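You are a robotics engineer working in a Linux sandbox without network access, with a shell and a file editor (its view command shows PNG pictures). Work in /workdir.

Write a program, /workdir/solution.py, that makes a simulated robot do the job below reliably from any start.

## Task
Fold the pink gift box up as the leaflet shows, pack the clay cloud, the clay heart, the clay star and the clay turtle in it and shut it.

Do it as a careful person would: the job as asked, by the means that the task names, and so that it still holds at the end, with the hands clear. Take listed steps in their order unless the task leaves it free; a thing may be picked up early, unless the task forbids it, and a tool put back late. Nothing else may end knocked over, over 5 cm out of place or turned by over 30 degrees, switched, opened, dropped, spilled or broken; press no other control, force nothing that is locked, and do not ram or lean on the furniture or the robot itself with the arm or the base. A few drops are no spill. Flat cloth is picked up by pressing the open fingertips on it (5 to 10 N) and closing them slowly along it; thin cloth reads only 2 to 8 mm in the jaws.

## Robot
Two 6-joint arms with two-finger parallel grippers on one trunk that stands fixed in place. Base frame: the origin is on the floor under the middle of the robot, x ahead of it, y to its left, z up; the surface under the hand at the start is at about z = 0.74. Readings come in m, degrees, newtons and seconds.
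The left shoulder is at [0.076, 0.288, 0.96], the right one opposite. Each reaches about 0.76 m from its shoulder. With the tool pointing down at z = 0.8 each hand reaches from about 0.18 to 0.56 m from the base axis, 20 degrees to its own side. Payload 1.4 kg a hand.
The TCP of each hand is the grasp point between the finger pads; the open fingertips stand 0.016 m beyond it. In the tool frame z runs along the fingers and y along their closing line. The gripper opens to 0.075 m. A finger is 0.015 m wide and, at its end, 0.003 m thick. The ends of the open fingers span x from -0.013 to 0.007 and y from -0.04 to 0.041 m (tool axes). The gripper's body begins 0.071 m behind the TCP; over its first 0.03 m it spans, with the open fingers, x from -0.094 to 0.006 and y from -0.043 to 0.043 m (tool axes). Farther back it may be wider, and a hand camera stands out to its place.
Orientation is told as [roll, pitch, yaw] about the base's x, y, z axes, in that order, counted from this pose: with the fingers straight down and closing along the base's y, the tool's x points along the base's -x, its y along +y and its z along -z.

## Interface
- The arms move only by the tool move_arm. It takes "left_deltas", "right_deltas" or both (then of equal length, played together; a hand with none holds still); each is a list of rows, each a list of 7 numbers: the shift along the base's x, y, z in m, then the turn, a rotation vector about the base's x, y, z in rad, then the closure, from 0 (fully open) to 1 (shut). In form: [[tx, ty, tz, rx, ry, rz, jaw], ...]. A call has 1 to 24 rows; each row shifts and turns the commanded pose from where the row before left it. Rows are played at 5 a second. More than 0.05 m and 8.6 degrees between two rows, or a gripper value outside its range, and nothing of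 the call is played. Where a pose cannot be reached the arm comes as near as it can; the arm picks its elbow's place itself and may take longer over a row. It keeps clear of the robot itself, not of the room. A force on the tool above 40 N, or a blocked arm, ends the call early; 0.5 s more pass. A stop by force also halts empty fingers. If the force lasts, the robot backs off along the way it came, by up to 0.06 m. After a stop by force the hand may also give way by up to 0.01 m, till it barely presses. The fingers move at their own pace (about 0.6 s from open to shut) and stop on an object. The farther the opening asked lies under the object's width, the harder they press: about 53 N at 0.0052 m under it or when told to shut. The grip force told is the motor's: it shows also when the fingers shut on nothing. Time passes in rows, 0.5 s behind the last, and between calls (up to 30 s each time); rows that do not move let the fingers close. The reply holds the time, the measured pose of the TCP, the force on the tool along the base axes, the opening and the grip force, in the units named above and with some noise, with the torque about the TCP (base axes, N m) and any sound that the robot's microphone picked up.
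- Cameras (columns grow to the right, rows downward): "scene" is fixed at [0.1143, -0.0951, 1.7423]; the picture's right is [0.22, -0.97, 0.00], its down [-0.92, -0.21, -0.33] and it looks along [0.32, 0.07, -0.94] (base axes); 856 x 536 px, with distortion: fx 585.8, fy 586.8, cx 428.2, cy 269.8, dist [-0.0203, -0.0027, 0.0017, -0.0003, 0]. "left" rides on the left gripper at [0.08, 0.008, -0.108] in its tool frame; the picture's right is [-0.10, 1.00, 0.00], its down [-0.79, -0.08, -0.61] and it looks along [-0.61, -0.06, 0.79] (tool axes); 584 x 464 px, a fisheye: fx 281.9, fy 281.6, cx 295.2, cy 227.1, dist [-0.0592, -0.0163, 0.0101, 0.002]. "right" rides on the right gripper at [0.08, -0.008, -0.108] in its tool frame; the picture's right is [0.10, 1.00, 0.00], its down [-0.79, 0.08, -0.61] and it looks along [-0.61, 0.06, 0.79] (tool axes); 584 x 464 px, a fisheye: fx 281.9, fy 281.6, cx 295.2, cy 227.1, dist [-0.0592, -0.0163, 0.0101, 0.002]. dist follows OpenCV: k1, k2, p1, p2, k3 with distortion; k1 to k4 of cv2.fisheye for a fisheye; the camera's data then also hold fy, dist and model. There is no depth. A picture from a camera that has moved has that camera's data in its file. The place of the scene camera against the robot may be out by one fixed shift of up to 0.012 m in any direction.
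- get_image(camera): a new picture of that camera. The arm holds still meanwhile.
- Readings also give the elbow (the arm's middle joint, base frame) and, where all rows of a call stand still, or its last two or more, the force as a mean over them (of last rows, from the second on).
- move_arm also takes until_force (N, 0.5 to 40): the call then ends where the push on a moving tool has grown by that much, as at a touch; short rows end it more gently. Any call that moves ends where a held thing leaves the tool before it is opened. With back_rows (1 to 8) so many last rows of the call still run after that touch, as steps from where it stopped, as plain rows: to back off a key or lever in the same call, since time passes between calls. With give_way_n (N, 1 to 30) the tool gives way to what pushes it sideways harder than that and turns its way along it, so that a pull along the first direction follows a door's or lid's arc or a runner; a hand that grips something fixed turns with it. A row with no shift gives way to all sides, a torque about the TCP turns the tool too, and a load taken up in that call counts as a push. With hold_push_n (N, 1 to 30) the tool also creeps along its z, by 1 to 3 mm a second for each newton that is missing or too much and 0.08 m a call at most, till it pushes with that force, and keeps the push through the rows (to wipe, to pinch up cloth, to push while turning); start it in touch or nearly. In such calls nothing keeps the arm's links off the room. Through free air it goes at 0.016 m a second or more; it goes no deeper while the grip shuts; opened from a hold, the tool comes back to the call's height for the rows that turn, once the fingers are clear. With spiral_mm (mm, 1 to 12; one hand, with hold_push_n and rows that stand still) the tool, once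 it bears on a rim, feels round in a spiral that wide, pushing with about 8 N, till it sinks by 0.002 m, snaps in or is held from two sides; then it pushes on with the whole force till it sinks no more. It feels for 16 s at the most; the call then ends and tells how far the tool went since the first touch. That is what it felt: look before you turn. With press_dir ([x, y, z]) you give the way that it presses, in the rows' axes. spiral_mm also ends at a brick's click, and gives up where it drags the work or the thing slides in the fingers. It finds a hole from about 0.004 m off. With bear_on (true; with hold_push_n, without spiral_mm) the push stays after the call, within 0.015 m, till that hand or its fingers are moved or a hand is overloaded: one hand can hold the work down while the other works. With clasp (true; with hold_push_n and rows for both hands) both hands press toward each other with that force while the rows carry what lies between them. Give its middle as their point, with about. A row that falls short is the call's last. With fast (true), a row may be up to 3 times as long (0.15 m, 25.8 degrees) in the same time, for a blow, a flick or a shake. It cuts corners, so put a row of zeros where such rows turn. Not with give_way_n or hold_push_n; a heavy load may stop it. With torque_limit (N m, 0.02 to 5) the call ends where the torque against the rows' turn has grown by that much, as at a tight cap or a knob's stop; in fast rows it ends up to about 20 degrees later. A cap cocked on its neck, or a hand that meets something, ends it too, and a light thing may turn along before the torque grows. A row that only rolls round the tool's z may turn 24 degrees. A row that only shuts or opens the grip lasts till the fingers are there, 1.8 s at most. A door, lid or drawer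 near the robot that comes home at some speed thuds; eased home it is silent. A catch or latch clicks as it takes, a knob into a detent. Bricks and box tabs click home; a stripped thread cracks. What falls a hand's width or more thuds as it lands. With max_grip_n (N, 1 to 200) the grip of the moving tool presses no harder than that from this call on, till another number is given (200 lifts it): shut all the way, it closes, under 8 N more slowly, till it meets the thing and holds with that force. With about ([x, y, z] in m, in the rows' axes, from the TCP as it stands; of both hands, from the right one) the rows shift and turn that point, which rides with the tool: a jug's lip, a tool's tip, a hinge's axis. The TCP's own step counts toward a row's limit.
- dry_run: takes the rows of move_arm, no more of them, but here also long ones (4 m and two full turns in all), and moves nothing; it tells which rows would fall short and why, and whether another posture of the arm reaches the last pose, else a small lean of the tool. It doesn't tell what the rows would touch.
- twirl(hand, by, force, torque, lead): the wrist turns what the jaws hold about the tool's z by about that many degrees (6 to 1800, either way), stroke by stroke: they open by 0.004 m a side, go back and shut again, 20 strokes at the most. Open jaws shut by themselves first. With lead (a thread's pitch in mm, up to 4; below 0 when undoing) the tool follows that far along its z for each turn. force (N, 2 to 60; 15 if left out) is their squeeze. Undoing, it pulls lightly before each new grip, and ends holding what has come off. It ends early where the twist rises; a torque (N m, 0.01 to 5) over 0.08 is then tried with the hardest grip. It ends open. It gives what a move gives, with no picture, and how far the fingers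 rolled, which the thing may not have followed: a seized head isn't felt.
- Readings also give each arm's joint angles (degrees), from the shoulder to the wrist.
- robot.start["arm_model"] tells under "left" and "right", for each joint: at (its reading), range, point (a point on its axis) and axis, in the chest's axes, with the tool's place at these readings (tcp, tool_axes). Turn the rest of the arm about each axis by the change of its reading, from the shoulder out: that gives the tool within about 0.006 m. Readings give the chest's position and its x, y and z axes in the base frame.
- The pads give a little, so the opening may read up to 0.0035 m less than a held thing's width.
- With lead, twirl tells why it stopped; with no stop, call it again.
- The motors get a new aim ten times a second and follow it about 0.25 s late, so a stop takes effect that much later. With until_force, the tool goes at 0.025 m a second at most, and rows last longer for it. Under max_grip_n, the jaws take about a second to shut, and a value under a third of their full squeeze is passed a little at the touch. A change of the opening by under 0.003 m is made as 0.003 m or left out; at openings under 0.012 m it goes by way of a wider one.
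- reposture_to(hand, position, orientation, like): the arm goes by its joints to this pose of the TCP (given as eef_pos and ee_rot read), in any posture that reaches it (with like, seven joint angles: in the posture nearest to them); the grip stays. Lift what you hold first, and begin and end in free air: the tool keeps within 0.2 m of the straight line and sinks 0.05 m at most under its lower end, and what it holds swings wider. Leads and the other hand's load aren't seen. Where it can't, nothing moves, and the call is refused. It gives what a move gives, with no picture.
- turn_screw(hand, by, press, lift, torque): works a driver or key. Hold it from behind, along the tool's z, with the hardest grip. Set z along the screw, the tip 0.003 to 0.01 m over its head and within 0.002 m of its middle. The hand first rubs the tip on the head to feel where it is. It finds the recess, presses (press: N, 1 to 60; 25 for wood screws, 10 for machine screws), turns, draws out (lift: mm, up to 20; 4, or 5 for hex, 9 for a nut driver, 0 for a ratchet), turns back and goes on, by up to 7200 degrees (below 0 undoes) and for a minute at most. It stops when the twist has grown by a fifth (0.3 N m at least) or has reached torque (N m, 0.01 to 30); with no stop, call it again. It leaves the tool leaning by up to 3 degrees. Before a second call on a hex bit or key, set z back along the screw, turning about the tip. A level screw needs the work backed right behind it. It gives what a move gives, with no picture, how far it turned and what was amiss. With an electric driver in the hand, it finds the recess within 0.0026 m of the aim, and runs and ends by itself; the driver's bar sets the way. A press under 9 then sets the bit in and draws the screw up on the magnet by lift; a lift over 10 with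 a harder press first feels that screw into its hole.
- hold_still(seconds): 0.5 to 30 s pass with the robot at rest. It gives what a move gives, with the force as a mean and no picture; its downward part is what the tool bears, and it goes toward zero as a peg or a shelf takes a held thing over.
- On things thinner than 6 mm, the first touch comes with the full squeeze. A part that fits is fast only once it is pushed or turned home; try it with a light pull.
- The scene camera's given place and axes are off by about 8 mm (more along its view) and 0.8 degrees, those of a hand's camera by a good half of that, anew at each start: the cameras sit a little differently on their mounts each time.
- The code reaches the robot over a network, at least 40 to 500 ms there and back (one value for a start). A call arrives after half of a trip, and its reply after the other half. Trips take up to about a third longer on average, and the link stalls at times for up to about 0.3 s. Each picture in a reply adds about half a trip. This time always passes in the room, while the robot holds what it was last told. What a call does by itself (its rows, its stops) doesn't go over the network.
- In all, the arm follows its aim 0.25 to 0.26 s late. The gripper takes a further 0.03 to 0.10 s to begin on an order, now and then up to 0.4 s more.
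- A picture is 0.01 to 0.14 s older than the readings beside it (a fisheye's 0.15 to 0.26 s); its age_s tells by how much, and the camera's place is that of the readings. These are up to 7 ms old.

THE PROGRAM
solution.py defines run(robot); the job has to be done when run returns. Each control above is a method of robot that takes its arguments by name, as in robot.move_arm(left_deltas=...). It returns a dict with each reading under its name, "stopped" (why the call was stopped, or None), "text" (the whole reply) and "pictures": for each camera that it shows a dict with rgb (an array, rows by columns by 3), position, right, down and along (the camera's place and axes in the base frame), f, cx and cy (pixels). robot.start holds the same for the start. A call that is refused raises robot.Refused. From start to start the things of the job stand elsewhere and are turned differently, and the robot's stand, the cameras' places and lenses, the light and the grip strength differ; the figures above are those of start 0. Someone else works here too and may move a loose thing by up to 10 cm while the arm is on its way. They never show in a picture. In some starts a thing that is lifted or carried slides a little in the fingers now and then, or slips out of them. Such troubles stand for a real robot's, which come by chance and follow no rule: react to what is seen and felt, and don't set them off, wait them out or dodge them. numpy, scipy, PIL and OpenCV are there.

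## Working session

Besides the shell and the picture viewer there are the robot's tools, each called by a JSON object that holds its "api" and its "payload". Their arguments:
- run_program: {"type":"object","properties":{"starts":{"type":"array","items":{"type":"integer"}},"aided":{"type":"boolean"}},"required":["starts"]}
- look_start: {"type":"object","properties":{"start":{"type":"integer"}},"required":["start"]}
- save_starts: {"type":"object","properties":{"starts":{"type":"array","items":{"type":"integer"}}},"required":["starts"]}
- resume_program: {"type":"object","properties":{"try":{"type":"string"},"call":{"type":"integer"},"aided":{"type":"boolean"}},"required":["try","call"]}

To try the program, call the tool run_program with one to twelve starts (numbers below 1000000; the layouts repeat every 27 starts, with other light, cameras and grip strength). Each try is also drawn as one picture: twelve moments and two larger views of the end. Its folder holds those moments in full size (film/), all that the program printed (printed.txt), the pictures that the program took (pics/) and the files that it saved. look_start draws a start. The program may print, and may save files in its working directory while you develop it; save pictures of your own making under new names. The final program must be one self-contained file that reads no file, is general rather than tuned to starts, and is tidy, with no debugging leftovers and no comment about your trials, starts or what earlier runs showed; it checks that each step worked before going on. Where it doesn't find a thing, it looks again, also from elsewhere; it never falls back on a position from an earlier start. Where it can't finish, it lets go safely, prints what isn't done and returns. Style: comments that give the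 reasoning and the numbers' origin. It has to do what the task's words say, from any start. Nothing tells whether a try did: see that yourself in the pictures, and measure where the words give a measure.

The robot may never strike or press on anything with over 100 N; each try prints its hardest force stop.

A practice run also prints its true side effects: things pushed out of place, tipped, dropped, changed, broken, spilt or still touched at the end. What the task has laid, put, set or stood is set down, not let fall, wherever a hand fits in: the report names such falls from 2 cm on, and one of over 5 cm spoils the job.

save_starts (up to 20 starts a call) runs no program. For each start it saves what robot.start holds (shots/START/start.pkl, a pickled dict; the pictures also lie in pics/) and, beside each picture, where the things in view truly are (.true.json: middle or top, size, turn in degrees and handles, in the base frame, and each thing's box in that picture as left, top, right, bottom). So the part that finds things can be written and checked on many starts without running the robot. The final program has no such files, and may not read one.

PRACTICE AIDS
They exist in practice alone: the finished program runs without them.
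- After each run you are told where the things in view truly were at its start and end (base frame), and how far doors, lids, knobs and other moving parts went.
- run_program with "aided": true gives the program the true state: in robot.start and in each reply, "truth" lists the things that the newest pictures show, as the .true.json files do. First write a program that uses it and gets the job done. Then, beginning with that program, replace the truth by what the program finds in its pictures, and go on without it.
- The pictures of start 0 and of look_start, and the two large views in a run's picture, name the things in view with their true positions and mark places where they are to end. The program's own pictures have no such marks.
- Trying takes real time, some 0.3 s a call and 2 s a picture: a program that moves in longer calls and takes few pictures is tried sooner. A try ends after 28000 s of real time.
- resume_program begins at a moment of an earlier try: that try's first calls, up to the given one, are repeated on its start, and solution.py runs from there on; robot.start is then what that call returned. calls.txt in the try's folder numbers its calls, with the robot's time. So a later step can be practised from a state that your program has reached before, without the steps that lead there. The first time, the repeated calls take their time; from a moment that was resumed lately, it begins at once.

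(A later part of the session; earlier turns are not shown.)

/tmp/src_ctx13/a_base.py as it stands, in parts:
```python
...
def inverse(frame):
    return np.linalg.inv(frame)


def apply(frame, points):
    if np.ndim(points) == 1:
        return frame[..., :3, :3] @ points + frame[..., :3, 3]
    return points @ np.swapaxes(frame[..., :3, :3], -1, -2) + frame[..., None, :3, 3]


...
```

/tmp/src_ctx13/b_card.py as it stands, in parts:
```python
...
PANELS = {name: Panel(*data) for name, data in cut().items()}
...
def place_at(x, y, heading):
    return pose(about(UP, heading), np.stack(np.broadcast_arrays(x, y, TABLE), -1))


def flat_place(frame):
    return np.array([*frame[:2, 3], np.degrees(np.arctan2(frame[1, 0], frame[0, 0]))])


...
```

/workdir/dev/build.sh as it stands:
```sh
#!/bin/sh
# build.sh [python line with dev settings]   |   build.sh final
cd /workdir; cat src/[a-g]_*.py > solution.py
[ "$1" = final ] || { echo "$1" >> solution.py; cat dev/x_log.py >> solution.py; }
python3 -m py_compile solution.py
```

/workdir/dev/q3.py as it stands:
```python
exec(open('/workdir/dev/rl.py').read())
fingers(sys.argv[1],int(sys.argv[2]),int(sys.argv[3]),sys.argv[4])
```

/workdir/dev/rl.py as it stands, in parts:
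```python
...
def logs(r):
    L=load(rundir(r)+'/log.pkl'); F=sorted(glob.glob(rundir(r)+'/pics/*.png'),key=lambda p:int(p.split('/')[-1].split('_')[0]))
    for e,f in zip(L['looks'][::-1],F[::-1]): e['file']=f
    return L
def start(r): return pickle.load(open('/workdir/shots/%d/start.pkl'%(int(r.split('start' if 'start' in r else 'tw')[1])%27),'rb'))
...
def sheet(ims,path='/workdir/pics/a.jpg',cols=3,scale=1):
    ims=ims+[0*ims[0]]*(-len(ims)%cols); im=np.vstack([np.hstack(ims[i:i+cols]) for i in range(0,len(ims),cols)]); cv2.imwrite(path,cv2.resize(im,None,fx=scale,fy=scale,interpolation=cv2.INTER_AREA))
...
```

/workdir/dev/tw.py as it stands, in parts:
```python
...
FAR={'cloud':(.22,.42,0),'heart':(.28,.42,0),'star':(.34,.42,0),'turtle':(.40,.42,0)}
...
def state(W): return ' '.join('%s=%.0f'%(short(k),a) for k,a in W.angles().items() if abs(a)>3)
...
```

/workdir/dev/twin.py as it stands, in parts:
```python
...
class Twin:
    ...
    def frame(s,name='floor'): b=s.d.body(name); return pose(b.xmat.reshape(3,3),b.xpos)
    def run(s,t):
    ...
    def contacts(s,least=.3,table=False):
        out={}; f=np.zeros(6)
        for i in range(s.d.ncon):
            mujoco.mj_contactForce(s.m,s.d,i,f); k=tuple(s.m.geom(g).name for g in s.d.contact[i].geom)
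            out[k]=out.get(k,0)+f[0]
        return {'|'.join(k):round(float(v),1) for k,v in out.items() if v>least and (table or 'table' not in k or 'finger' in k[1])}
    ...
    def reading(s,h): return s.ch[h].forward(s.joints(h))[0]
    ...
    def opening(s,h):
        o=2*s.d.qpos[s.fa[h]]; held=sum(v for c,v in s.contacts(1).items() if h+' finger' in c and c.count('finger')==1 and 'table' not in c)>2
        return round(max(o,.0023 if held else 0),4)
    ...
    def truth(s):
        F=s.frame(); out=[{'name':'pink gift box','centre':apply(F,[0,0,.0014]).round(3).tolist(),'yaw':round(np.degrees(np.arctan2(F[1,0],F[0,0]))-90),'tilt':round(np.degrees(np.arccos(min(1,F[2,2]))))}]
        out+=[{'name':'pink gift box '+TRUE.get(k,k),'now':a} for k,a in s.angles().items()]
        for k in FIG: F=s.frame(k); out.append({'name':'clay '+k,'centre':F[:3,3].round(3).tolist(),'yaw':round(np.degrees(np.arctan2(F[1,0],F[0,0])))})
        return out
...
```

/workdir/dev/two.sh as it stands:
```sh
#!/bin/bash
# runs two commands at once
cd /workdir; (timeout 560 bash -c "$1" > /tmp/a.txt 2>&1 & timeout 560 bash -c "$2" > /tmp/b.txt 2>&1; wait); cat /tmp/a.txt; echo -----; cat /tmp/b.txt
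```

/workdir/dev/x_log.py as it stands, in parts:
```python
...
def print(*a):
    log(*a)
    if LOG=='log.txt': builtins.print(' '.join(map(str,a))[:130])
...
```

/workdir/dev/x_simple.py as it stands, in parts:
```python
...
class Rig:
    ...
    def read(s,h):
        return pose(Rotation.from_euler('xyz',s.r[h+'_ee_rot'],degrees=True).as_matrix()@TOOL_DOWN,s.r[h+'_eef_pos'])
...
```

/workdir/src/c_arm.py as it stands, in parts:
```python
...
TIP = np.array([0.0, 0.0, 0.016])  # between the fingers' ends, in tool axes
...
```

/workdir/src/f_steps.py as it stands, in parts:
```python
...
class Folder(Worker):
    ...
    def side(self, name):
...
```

```bash
cd /workdir; export TIPIN="left side"; cat > /tmp/t2.py <<'EOF'
exec(open('/workdir/dev/tw.py').read())
W=Twin(5,box=place_at(.37,.04,-13),angles={'left side':55,'right side':20},figs=FAR,err=0,fmu=float(sys.argv[1])); W.run(.5); W.start['truth']=W.truth(); J=Folder(W)
_m=W.move_arm
def mv(**k):
    r=_m(**k); print('      ',W.calls,state(W),flat_place(W.frame()),'tilt %.0f z %.0f'%(np.degrees(np.arccos(min(1,W.frame()[2,2]))),W.frame()[2,3]*1e3-740),W.contacts(.8),(apply(inverse(W.frame('left side')@PANELS['left side'].axes)@W.reading('left'),TIP)*1e3).round(),W.opening('left')); return r
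W.move_arm=mv
J.side('left side')
EOF
dev/two.sh "python /tmp/t2.py .62" "python /tmp/t2.py 1" | cut -c1-280
```

```text
       1 ls=55 rs=20 [  0.37   0.04 -13.  ] tilt 0 z -0 {} [186.  42.  74.] 0.075
       2 ls=55 rs=20 [  0.37   0.04 -13.  ] tilt 0 z -0 {} [ 70. -16.  -0.] 0.036
       4 ls=55 rs=20 [  0.37   0.04 -13.  ] tilt 0 z -0 {} [ 26. -24.  -0.] 0.036
       5 ls=55 rs=20 [  0.37    0.04  -12.996] tilt 0 z 0 {'left side|left finger1': 46.6, 'left side|left finger-1': 46.7} [ 26. -24.  -0.] 0.0028
    plan  left [  0.37   0.04 -23.  ] score 0.94 [1.0, 1.0] cost 0.00 None 0.1s
       6 ls=54 rs=20 [  0.37    0.04  -22.107] tilt 1 z 3 {'left side|left finger1': 35.5, 'left side|left finger-1': 28.0} [ 22. -24.  -0.] 0.0023
       7 ls=138 lfe=-7 rs=20 [  0.364   0.021 -21.314] tilt 0 z 0 {'left side|left finger1': 7.6, 'left side|left finger-1': 4.8, 'front|left front ear': 8.1} [ 12. -25.   0.] 0.0023
       8 ls=136 lfe=-5 rs=20 [  0.364   0.02  -21.183] tilt 0 z -0 {'left side|left finger1': 5.6, 'floor|left finger-1': 12.5, 'front|left front ear': 10.9} [ 11. -25.   1.] 0.0075
       10 ls=129 rs=20 [  0.366   0.026 -22.45 ] tilt 4 z 5 {'left side|left finger1': 12.5, 'left side|left finger-1': 8.8, 'front|left front ear': 2.2} [ 11. -25.   0.] 0.0023
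       11 ls=87 rs=20 [  0.369   0.039 -23.226] tilt 3 z 9 {'left side|left finger1': 22.6, 'left side|left finger-1': 16.3} [ 13. -25.   0.] 0.0023
-----
       1 ls=55 rs=20 [  0.37   0.04 -13.  ] tilt 0 z -0 {} [186.  42.  74.] 0.075
       2 ls=55 rs=20 [  0.37   0.04 -13.  ] tilt 0 z -0 {} [ 70. -16.  -0.] 0.036
       4 ls=55 rs=20 [  0.37   0.04 -13.  ] tilt 0 z -0 {} [ 26. -24.  -0.] 0.036
       5 ls=55 rs=20 [  0.37    0.04  -12.988] tilt 0 z -0 {'left side|left finger1': 46.6, 'left side|left finger-1': 46.7} [ 26. -24.   0.] 0.0028
    plan  left [  0.37   0.04 -23.  ] score 0.94 [1.0, 1.0] cost 0.00 None 0.0s
       6 ls=54 rs=20 [  0.37    0.04  -22.499] tilt 1 z 1 {'left side|left finger1': 33.4, 'left side|left finger-1': 26.4} [ 23. -24.  -0.] 0.0023
       7 ls=138 lfe=-6 rs=20 [  0.366   0.026 -21.858] tilt 0 z 0 {'left side|left finger1': 2.1, 'front|left front ear': 10.4} [ 16. -25.   0.] 0.0023
       8 ls=140 lfe=-6 rs=20 [  0.365   0.026 -22.042] tilt 0 z -0 {'left side|left finger1': 13.8, 'front|left front ear': 14.7, 'back|left back ear': 2.8} [ 16. -25.   3.] 0.009
       10 ls=131 rs=20 [  0.367   0.032 -22.914] tilt 2 z 3 {'left side|left finger1': 25.1, 'left side|left finger-1': 28.1, 'front|left front ear': 9.7} [ 17. -25.  -0.] 0.0023
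       11 ls=88 rs=20 [  0.369   0.039 -23.182] tilt 4 z 12 {'left side|left finger1': 20.1, 'left side|left finger-1': 14.2} [ 11. -25.   0.] 0.0023
```

```bash
cd /workdir; grep -h STEP runs/046_start5/log.txt runs/048_start5/log.txt; head -3 runs/046_start5/log.txt; ls runs/046_start5 runs/048_start5 | head -40; cat dev/kin.sh; timeout 500 dev/kin.sh "5 0" 2>&1 | tail -50 | cut -c1-200
```

```text
STEP 158 t=0 raising the first side
STEP 199 t=380 raising the right side
STEP 226 t=428 raising the right side
STEP 261 t=485 raising the right side
STEP 199 t=0 raising the right side
STEP 219 t=424 folding 4 ears
STEP 242 t=469 folding 3 ears
STEP 273 t=526 folding 2 ears
STEP 307 t=588 folding 1 ears
STEP 328 t=633 raising the front
STEP 358 t=687 rolling the front over
STEP 442 t=820 rolling the front over
STEP 519 t=946 folding 1 ears
resumed ('039_start5', 158)
  state [  0.373   0.045 -12.991] 
  figs heart [267 417][0 0] star [412 410][0 0] turtle [340 403][0 0] cloud [483 327][0 0]
runs/046_start5:
calls.txt
film.png
job158.pkl
job199.pkl
job226.pkl
job261.pkl
log.pkl
log.txt
printed.txt
solution.py

runs/048_start5:
calls.txt
film
film.png
job199.pkl
job219.pkl
job242.pkl
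job273.pkl
job307.pkl
job328.pkl
job358.pkl
job442.pkl
job519.pkl
log.pkl
log.txt
pics
printed.txt
solution.py
#!/bin/sh
cd /workdir; S="$1"; shift; for n in $S; do echo $n; done | xargs -P 2 -I{} sh -c "timeout 400 python3 dev/kin.py {} $* 2>&1 | tail -12" | sort -n
0 ok 63s robot 1075s puclas puheas putuas putuas pustas pustas rafisi:0.92 ralesi:0.87 fo4ea:0.67 fo3ea:0.65 fo2ea:0.34 fo1ea:0.48 rafr:0.55 rofrov:0.87 raba:0.72 belewi:0.62 beriwi:0.74 befl:0.50 pas
5 ok 76s robot 1020s puheas putuas putuas pustas pustas rafisi:1.00 rarisi:0.87 fo4ea:0.56 fo3ea:0.56 fo2ea:0.44 fo1ea:0.60 rafr:0.66 rofrov:0.77 raba:0.75 belewi:0.82 beriwi:0.70 befl:0.23 pacl:1.00 
```

```bash
cd /workdir
dev/build.sh "GUARD=True; PEEK=True; STEERPEEK=True; RESUME=[('039_start5',158)]; STOP=lambda s,r,name: len(TROUBLES)>=1"; ls runs/039_start5
```

```text
calls.txt
film.png
job0.pkl
job103.pkl
job122.pkl
job141.pkl
job158.pkl
job191.pkl
job211.pkl
job241.pkl
job271.pkl
job292.pkl
job41.pkl
job57.pkl
job82.pkl
log.pkl
log.txt
printed.txt
solution.py
```

{"api": "resume_program", "payload": {"try": "039_start5", "call": 158, "aided": true}}

```text
start 5: the program ran to its end; ended at 860 s after 321 calls; force stops 0; side effects: none; picture: runs/051_start5/film.png
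truly, at the start (base frame, m): pink gift box middle [0.371, 0.045, 0.741], turned -103.0 degrees; clay cloud middle [0.484, 0.327, 0.749], turned 79.0 degrees; pink gift box inside top [0.373, 0.045, 0.743], turned -103.0 degrees; clay heart middle [0.391, 0.229, 0.749], turned -161.0 degrees; clay star middle [0.471, -0.209, 0.749], turned 44.0 degrees; clay turtle middle [0.549, -0.179, 0.749], turned 47.0 degrees; pink gift box right side middle [0.347, -0.054, 0.741], turned to -0.0 degrees (shut 90.0, open 0.0); pink gift box left side middle [0.394, 0.144, 0.741], turned to -0.0 degrees (shut 90.0, open 0.0); pink gift box left front ear middle [0.29, 0.169, 0.741], turned to -0.0 degrees (shut 90.0, open 0.0); pink gift box right front ear middle [0.243, -0.029, 0.741], turned to -0.0 degrees (shut 90.0, open 0.0); pink gift box right back ear middle [0.451, -0.079, 0.741], turned to 0.0 degrees (shut 90.0, open 0.0); pink gift box front wall middle [0.267, 0.07, 0.741], turned to -0.0 degrees (shut 90.0, open 0.0); pink gift box wall top middle [0.238, 0.076, 0.741], turned to -0.0 degrees (shut 90.0, open 0.0); pink gift box left back ear middle [0.498, 0.12, 0.741], turned to 0.0 degrees (shut 90.0, open 0.0); pink gift box inner wall middle [0.211, 0.083, 0.741], turned to 0.0 degrees (shut 90.0, open 0.0); pink gift box back wall middle [0.475, 0.02, 0.741], turned to -0.0 degrees (shut 90.0, open 0.0)
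truly, at the end (base frame, m): pink gift box middle [0.454, -0.033, 0.741], turned -144.0 degrees; clay cloud middle [0.484, 0.327, 0.749], turned 79.0 degrees; pink gift box inside top [0.455, -0.034, 0.743], turned -144.0 degrees; clay heart middle [0.26, 0.414, 0.749], turned -84.0 degrees; clay star middle [0.417, 0.413, 0.749], turned -78.0 degrees; clay turtle middle [0.342, 0.403, 0.749], turned 30.0 degrees; pink gift box right lid wing middle [0.504, -0.258, 0.749], turned to 1.2 degrees (shut 90.0, open 0.0); pink gift box right side middle [0.39, -0.079, 0.767], turned to 84.8 degrees (shut 90.0, open 0.0); pink gift box wall top middle [0.386, 0.062, 0.783], turned to 31.4 degrees (shut 90.0, open 0.0); pink gift box right back ear middle [0.46, -0.126, 0.769], turned to 87.8 degrees (shut 90.0, open 0.0); pink gift box inner wall middle [0.398, 0.044, 0.798], turned to 71.4 degrees (shut 90.0, open 0.0); pink gift box front wall middle [0.396, 0.047, 0.761], turned to 47.8 degrees (shut 90.0, open 0.0); pink gift box left front ear middle [0.446, 0.062, 0.769], turned to 83.4 degrees (shut 90.0, open 0.0); pink gift box right front ear middle [0.366, 0.004, 0.77], turned to 83.1 degrees (shut 90.0, open 0.0); pink gift box back wall middle [0.517, -0.12, 0.743], turned to 3.8 degrees (shut 90.0, open 0.0); pink gift box lid middle [0.577, -0.202, 0.748], turned to -1.4 degrees (shut 90.0, open 0.0)
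truly, parts that move: pink gift box right side turns from 90 (shut) to 0 (open) degrees: -0 at the start, -0 to 142.6 on the way, 84.8 at the end; pink gift box left side turns from 90 (shut) to 0 (open) degrees: -0 at the start, -0.3 to 143.7 on the way, 85.6 at the end; pink gift box left front ear turns from 90 (shut) to 0 (open) degrees: -0 at the start, -16.3 to 141.3 on the way, 83.4 at the end; pink gift box right front ear turns from 90 (shut) to 0 (open) degrees: -0 at the start, -13.2 to 140.8 on the way, 83.1 at the end; pink gift box right back ear turns from 90 (shut) to 0 (open) degrees: 0 at the start, -13.4 to 150.9 on the way, 87.8 at the end; pink gift box front wall turns from 90 (shut) to 0 (open) degrees: -0 at the start, -0.7 to 92.3 on the way, 47.8 at the end; pink gift box wall top turns from 90 (shut) to 0 (open) degrees: -0 at the start, -0 to 57.3 on the way, 31.4 at the end; pink gift box left back ear turns from 90 (shut) to 0 (open) degrees: 0 at the start, -16.6 to 152.7 on the way, 90.1 at the end
Trouble in rolling the front over: the tabs have not clicked
DEV STOP before rolling the front over
```

```bash
cd /workdir; cat runs/051_start5/log.txt | cut -c1-200
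```

```text
resumed ('039_start5', 158)
  state [  0.373   0.045 -12.991] 
  figs heart [267 417][0 0] star [412 410][0 0] turtle [340 403][0 0] cloud [483 327][0 0]
STEP 158 t=0 raising the first side
   plan left side left [  0.37   0.04 -12.99] score 0.92 (None, 0.08) 3.5s
   refused by dry run
   refused by dry run
   refused by dry run
   refused by dry run
   refused by dry run
   plan right side right [  0.37   0.04 -12.99] score -0.03 (None, 0.04) 2.8s
   look 169 l ok 125/3 [ 2 -1  0] 
   look 172 r ok 104/0 [2 0 0] 
   peek 188 dwell [ 9 25  0] tilt 48 back=18 front=8 ls=55 rs=48
   peek 192 clamp [4 3 0] tilt 18 back=6 front=3 ls=28 rs=18
   plan  left [  0.37   0.04 -13.23] score 1.00 None 0.0s
   peek 200 dwell [3 3 1] tilt 0 lbe=-17 lfe=-16 ls=144 rs=20
  state [  0.373   0.045 -13.233] ls=90 rs=24
STEP 202 t=386 raising the right side
   plan right side right [ 0.37  0.04 -3.23] score 0.94 ('left side', 0) 2.8s
   look 208 r ok 89/11 [-2 -1  0] lfe=-4+4 lbe=-5+5
   peek 212 clamp [-3 -3  0] tilt 1 lbe=-5 lfe=-4 ls=91 rs=20
   plan  right [ 0.36 -0.04 16.09] score 0.88 None 0.0s
   peek 224 dwell [-1 -6  0] tilt 0 lbe=-5 lfe=-4 ls=85 rbe=-13 rfe=-13 rs=143
  state [ 0.365 -0.036 16.089] ls=87 rs=90
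STEP 226 t=436 folding 4 ears
   plan left front ear left [ 0.44 -0.1  36.09] score 0.70 ('right side', 0.15) 9.1s
   plan left back ear left [ 0.36 -0.06 26.09] score 0.61 ('right side', 0.15) 8.4s
   plan right front ear right [  0.42   0.   -33.91] score 0.70 ('left side', 0.15) 7.2s
   plan right back ear right [  0.36  -0.04 -23.91] score 0.56 ('left side', 0.15) 6.8s
   look 236 r ok 102/7 [ 6 -3  0] lbe=-5+5 lfe=-4+4
   peek 240 clamp [ 6 -3  0] tilt 0 lbe=-5 ls=85 rs=84
   look 247 l ok 68/1 [ 5 -2  0] lfe=-4+4 lbe=-5+5
   peek 251 clamp [ 5 -2  0] tilt 0 lbe=-5 lfe=-4 ls=85 rs=84
   peek 256 dwell [ 5 -1  0] tilt 0 lbe=-5 lfe=141 ls=87 rs=90
   look 262 l ok 164/1 [ 4 -2  0] rs=90-4 lfe=83+4 lbe=-5+5
  state [ 0.442 -0.097 36.38 ] ls=85 lfe=88 rs=86
STEP 262 t=501 folding 3 ears
   plan left back ear left [ 0.44 -0.1  36.38] score 0.85 ('right side', 0.15) 6.9s
   plan right front ear right [  0.44  -0.08 -43.62] score 0.66 ('left side', 0.15) 7.3s
   plan right back ear right [  0.42  -0.04 -23.62] score 0.69 ('left side', 0.15) 9.3s
   look 272 r ok 162/7 [ 2 -2  0] lbe=-5+5
   peek 274 clamp [ 2 -2  0] tilt 0 lbe=-5 lfe=83 ls=85 rs=84
   look 279 l ok 89/9 [ 2 -2  0] lbe=-5+5
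   peek 281 clamp [ 2 -2  0] tilt 0 lbe=-5 lfe=83 ls=85 rs=85
   peek 286 dwell [ 5 -3  0] tilt 0 lbe=153 lfe=83 ls=85 rs=85
   look 292 l ok 213/1 [6 0 0] 
  state [ 0.443 -0.094 36.475] ls=84 lfe=83 lbe=90 rs=87
STEP 292 t=559 folding 2 ears
   plan right front ear right [  0.44  -0.07 -43.53] score 0.66 ('left side', 0.15) 7.8s
   plan right back ear right [  0.44  -0.03 -23.53] score 0.69 ('left side', 0.15) 7.6s
   look 301 l ok 129/5 [ 6 -1  0] 
   peek 303 clamp [ 6 -1  0] tilt 0 lbe=90 lfe=83 ls=85 rs=84
   look 309 r ok 105/5 [ 7  2 -1] 
   peek 313 clamp [ 7  2 -1] tilt 0 lbe=90 lfe=83 ls=85 rs=84
   peek 318 dwell [ 6  1 -1] tilt 0 lbe=90 lfe=83 ls=84 rbe=151 rs=87
   look 324 r ok 223/3 [ 6 -2  0] 
  state [  0.439  -0.034 -24.027] ls=85 lfe=83 lbe=90 rs=84 rbe=90
STEP 324 t=621 folding 1 ears
   plan right front ear right [  0.44  -0.03 -44.03] score 0.78 ('left side', 0) 5.7s
   look 332 r ok 61/6 [3 0 0] 
   peek 334 clamp [3 0 0] tilt 0 lbe=90 lfe=83 ls=85 rbe=89 rs=84
   peek 339 dwell [3 0 0] tilt 1 lbe=90 lfe=83 ls=86 rbe=89 rfe=141 rs=83
   look 345 r ok 184/0 [4 0 0] 
  state [  0.439  -0.029 -43.894] ls=86 lfe=84 lbe=90 rs=84 rfe=85 rbe=90
STEP 345 t=665 raising the front
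   plan front left [  0.44  -0.03 -43.89] score 0.60 ('right side', 0.15) 3.9s
   look 353 r ok 133/18 [ 3 -1  0] 
   peek 357 clamp [ 3 -1  0] tilt 0 back=3 lbe=90 lfe=83 ls=84 rbe=89 rfe=83 rs=84
   look 362 l ok 113/11 [ 1 -1  0] 
   peek 365 clamp [ 3  5 -1] tilt 12 back=7 lbe=90 lfe=83 ls=84 rbe=89 rfe=83 rs=77
   peek 369 dwell [6 2 1] tilt 0 back=5 front=77 lbe=90 lfe=87 ls=83 rbe=89 rfe=88 rs=84
   look 375 l ok 143/9 [5 1 0] back=4-4
  state [  0.439  -0.031 -44.516] front=40 ls=85 lfe=83 lbe=91 rs=83 rfe=83 rbe=90
STEP 375 t=720 rolling the front over
   plan  left [  0.46  -0.03 -54.52] score 0.80 (None, 0.04) 33.5s
   peek 379 leave [ 6  1 -1] tilt 0 back=4 front=38 lbe=90 lfe=83 ls=83 rbe=89 rfe=83 rs=84
   look 385 r ok 172/23 [3 0 1] back=4-4
   look 389 l BAD 98/27 x4 [3 0 1] back=4-4
   GUARD
   refit 123/16
   peek 393 steer [ 2 -1  0] tilt 0 back=4 front=38 lbe=90 lfe=83 ls=83 rbe=89 rfe=83 rs=84
   peek 397 steer [ 1 -1  0] tilt 0 back=4 front=55 lbe=90 lfe=83 ls=83 rbe=89 rfe=83 rs=83
   peek 400 steer [ 1 -1  0] tilt 0 back=4 front=64 lbe=90 lfe=84 ls=82 rbe=89 rfe=84 rs=83
   peek 404 steer [ 1 -1  0] tilt 0 back=4 front=74 inner=3 lbe=90 lfe=86 ls=82 rbe=89 rfe=86 rs=82 rim=4
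   peek 407 steer [ 1 -1  0] tilt 0 back=4 front=90 inner=3 lbe=90 lfe=90 ls=82 rbe=89 rfe=90 rs=82 rim=4
   peek 411 steer [ 1 -1  0] tilt 0 back=4 front=92 inner=12 lbe=90 lfe=101 ls=82 rbe=89 rfe=102 rs=82 rim=14
   peek 415 steer [ 1 -1  0] tilt 0 back=4 front=92 inner=13 lbe=90 lfe=105 ls=82 rbe=89 rfe=105 rs=82 rim=34
   peek 419 steer [ 1 -1  0] tilt 0 back=4 front=92 inner=13 lbe=90 lfe=104 ls=81 rbe=89 rfe=104 rs=81 rim=52
   peek 423 steer [ 1 -1  0] tilt 0 back=4 front=92 inner=28 lbe=90 lfe=104 ls=82 rbe=89 rfe=104 rs=82 rim=52
   peek 427 steer [ 1 -1  0] tilt 0 back=4 front=92 inner=43 lbe=90 lfe=103 ls=82 rbe=89 rfe=103 rs=82 rim=47
   peek 430 steer [ 1 -1  0] tilt 0 back=4 front=90 inner=79 lbe=90 lfe=93 ls=85 rbe=89 rfe=93 rs=85 rim=50
   peek 433 steer [ 1 -1  0] tilt 0 back=4 front=88 inner=90 lbe=90 lfe=90 ls=86 rbe=89 rfe=90 rs=86 rim=52
   !! 434 {'stopped': 'stopped in row 3 (left hand): the held thing left the tool; the commanded pose is now the measured one'}
   peek 438 steer [ 1 -1  0] tilt 0 back=4 front=89 inner=107 lbe=90 lfe=90 ls=87 rbe=89 rfe=90 rs=87 rim=53
   peek 442 steer [ 1 -1  0] tilt 0 back=4 front=90 inner=117 lbe=90 lfe=90 ls=88 rbe=89 rfe=90 rs=88 rim=54
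   peek 444 steer [ 1 -1  0] tilt 0 back=4 front=90 inner=121 lbe=90 lfe=90 ls=88 rbe=89 rfe=90 rs=88 rim=56
   peek 446 leave [ 1 -1  0] tilt 0 back=4 front=91 inner=122 lbe=90 lfe=90 ls=88 rbe=89 rfe=90 rs=88 rim=57
   look 451 l BAD 41/27 x4 [ 1 -1  0] inner=78+12 rim=34+56 front=64+24 back=4-4
   GUARD
   refit 69/3
Trouble in rolling the front over: the tabs have not clicked
   at 463 [('front', 1773)]
   look 471 s ok 49/0 x19 [ 7 -8 -1] rim=31+5 inner=71-4 front=48-8
   look 474 l ok 178/3 [ 6 -6  0] 
   look 478 r ok 239/7 [ 6 -1  0] 
  state [  0.46   -0.034 -54.015] front=47 rim=31 inner=73 ls=86 lfe=86 lbe=90 rs=84 rfe=85 rbe=89
STEP 479 t=860 rolling the front over
DEV STOP before rolling the front over
```

```bash
cd /workdir; python dev/q3.py 051_start5 190 202 left | cut -c1-200;  python dev/q3.py 051_start5 214 226 right | cut -c1-200; python - <<'EOF'
exec(open('/workdir/dev/rl.py').read())
L=logs('051_start5'); ims=[]
for e in L['looks']:
    if e['n'] in (192,200,212,224):
        im=cv2.imread(e['file']); cv2.putText(im,str(e['n']),(4,18),0,.6,(0,255,255),2); ims.append(im)
sheet(ims,scale=1.1,cols=2)
EOF
```

```text
190 travel (-7, 150, 107) (-7, 175, 37) aim (-8, 148, 108) (-8, 172, 37) F [0. 0. 0.] [ 3.6  3.7 -1.2] op 74.6 g 0.0
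191 first_side (1, 106, 91) (1, 130, 21) aim (3, 107, 94) (3, 131, 23) F [0. 0. 0.] [-2.8 -0.7  2. ] op 74.6 g 0.2
193 clamp (-1, 96, 55) (-1, 97, 53) aim (3, 96, 59) (3, 96, 59) F [0. 0. 0.] [ 1.1 -2.7 -0.6] op 2.1 g 52.8
194 lift_off (-1, 95, 55) (-1, 96, 53) aim (3, 96, 59) (3, 96, 59) F [0. 0. 0.] [-1.3 -1.   0.3] op 2.1 g 53.6
195 first_side (-1, 92, 21) (-1, 94, 20) aim (3, 95, 23) (3, 95, 23) F [ 0.  0. -2.] [-3.6 -0.2  0.2] op 2.1 g 53.2
196 travel (-1, 92, 21) (-1, 94, 20) aim (3, 95, 23) (3, 95, 23) F [ 0.  0. -2.] [-2.3 -1.5 -1. ] op 2.1 g 52.7
197 fold_side (0, 56, 19) (0, 57, 21) aim (3, 60, 18) (3, 60, 18) F [ 0.  0. -3.] [ 5.7 -4.4 -7.3] op 2.1 g 52.9
198 loosely (-1, 48, 9) (-1, 54, 16) aim (3, 53, 9) (3, 58, 15) F [ -0.   -3.6 -14.6] [  2.5  -5.5 -16.4] op 9.8 g 6.3
199 wait (-1, 47, 8) (-1, 53, 15) aim (3, 53, 9) (3, 58, 15) F [ -0.   -3.6 -14.6] [  1.6  -5.4 -16.7] op 9.8 g 7.6
201 loosely (-2, 66, 19) (-1, 65, 17) aim (1, 61, 20) (1, 61, 20) F [ 0.  0. -1.] [-1.1  2.   1.4] op 2.1 g 53.0
202 fold_side (-1, 78, 24) (-1, 80, 24) aim (1, 80, 27) (1, 80, 27) F [0. 0. 0.] [-0.3  0.4  0.8] op 2.1 g 53.1
214 follow (-4, -92, 24) (-4, -90, 26) aim (-3, -95, 23) (-3, -95, 23) F [0. 0. 0.] [-0.5  0.4  1. ] op 2.1 g 53.0
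215 second_side (-4, -94, 22) (-4, -93, 23) aim (-3, -95, 23) (-3, -95, 23) F [ 0.  0. -3.] [-1.3 -2.  -2. ] op 2.1 g 52.7
216 open_and_leave (-5, -96, 21) (-5, -95, 22) aim (-3, -95, 23) (-3, -95, 23) F [ 0.  0. -3.] [-1.7 -1.3 -1.5] op 2.1 g 53.6
217 jaws (-5, -96, 21) (-4, -97, 20) aim (-3, -95, 23) (-3, -95, 23) F [ 0.  0. -3.] [-0.5 -0.3 -1.9] op 2.1 g 52.9
218 open_and_leave (-5, -96, 21) (-4, -97, 20) aim (-3, -95, 23) (-3, -95, 23) F [ 0.  0. -3.] [-0.8 -1.  -2.4] op 2.1 g 52.9
219 travel (-5, -98, 20) (-5, -96, 21) aim (-3, -95, 23) (-3, -95, 23) F [ 0.  0. -3.] [-0.4 -0.6 -1.8] op 2.1 g 52.3
220 bring (37, -165, 25) (37, -163, 26) aim (34, -169, 23) (34, -169, 23) F [0. 0. 0.] [ 1.8 -0.9 -1.9] op 2.1 g 52.5
221 fold_side (19, -134, 17) (20, -135, 19) aim (22, -136, 18) (22, -136, 18) F [ 0.  0. -3.] [ 1.6  5.  -3.9] op 2.1 g 53.4
222 loosely (16, -127, 6) (18, -133, 14) aim (20, -130, 9) (21, -135, 15) F [ -1.2   3.4 -14.6] [ -0.    4.9 -15.7] op 9.6 g 6.8
223 wait (16, -126, 6) (18, -132, 13) aim (20, -130, 9) (21, -135, 15) F [ -1.2   3.4 -14.6] [ -0.9   5.2 -15.1] op 9.6 g 6.7
225 loosely (-4, -65, 19) (-4, -63, 17) aim (-3, -64, 20) (-3, -64, 20) F [ 0.  0. -1.] [-1.8 -2.2  1.5] op 2.1 g 52.4
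226 fold_side (-4, -82, 25) (-4, -80, 25) aim (-3, -82, 27) (-3, -82, 27) F [0. 0. 0.] [ 0.5 -0.   1.4] op 2.1 g 52.8
```

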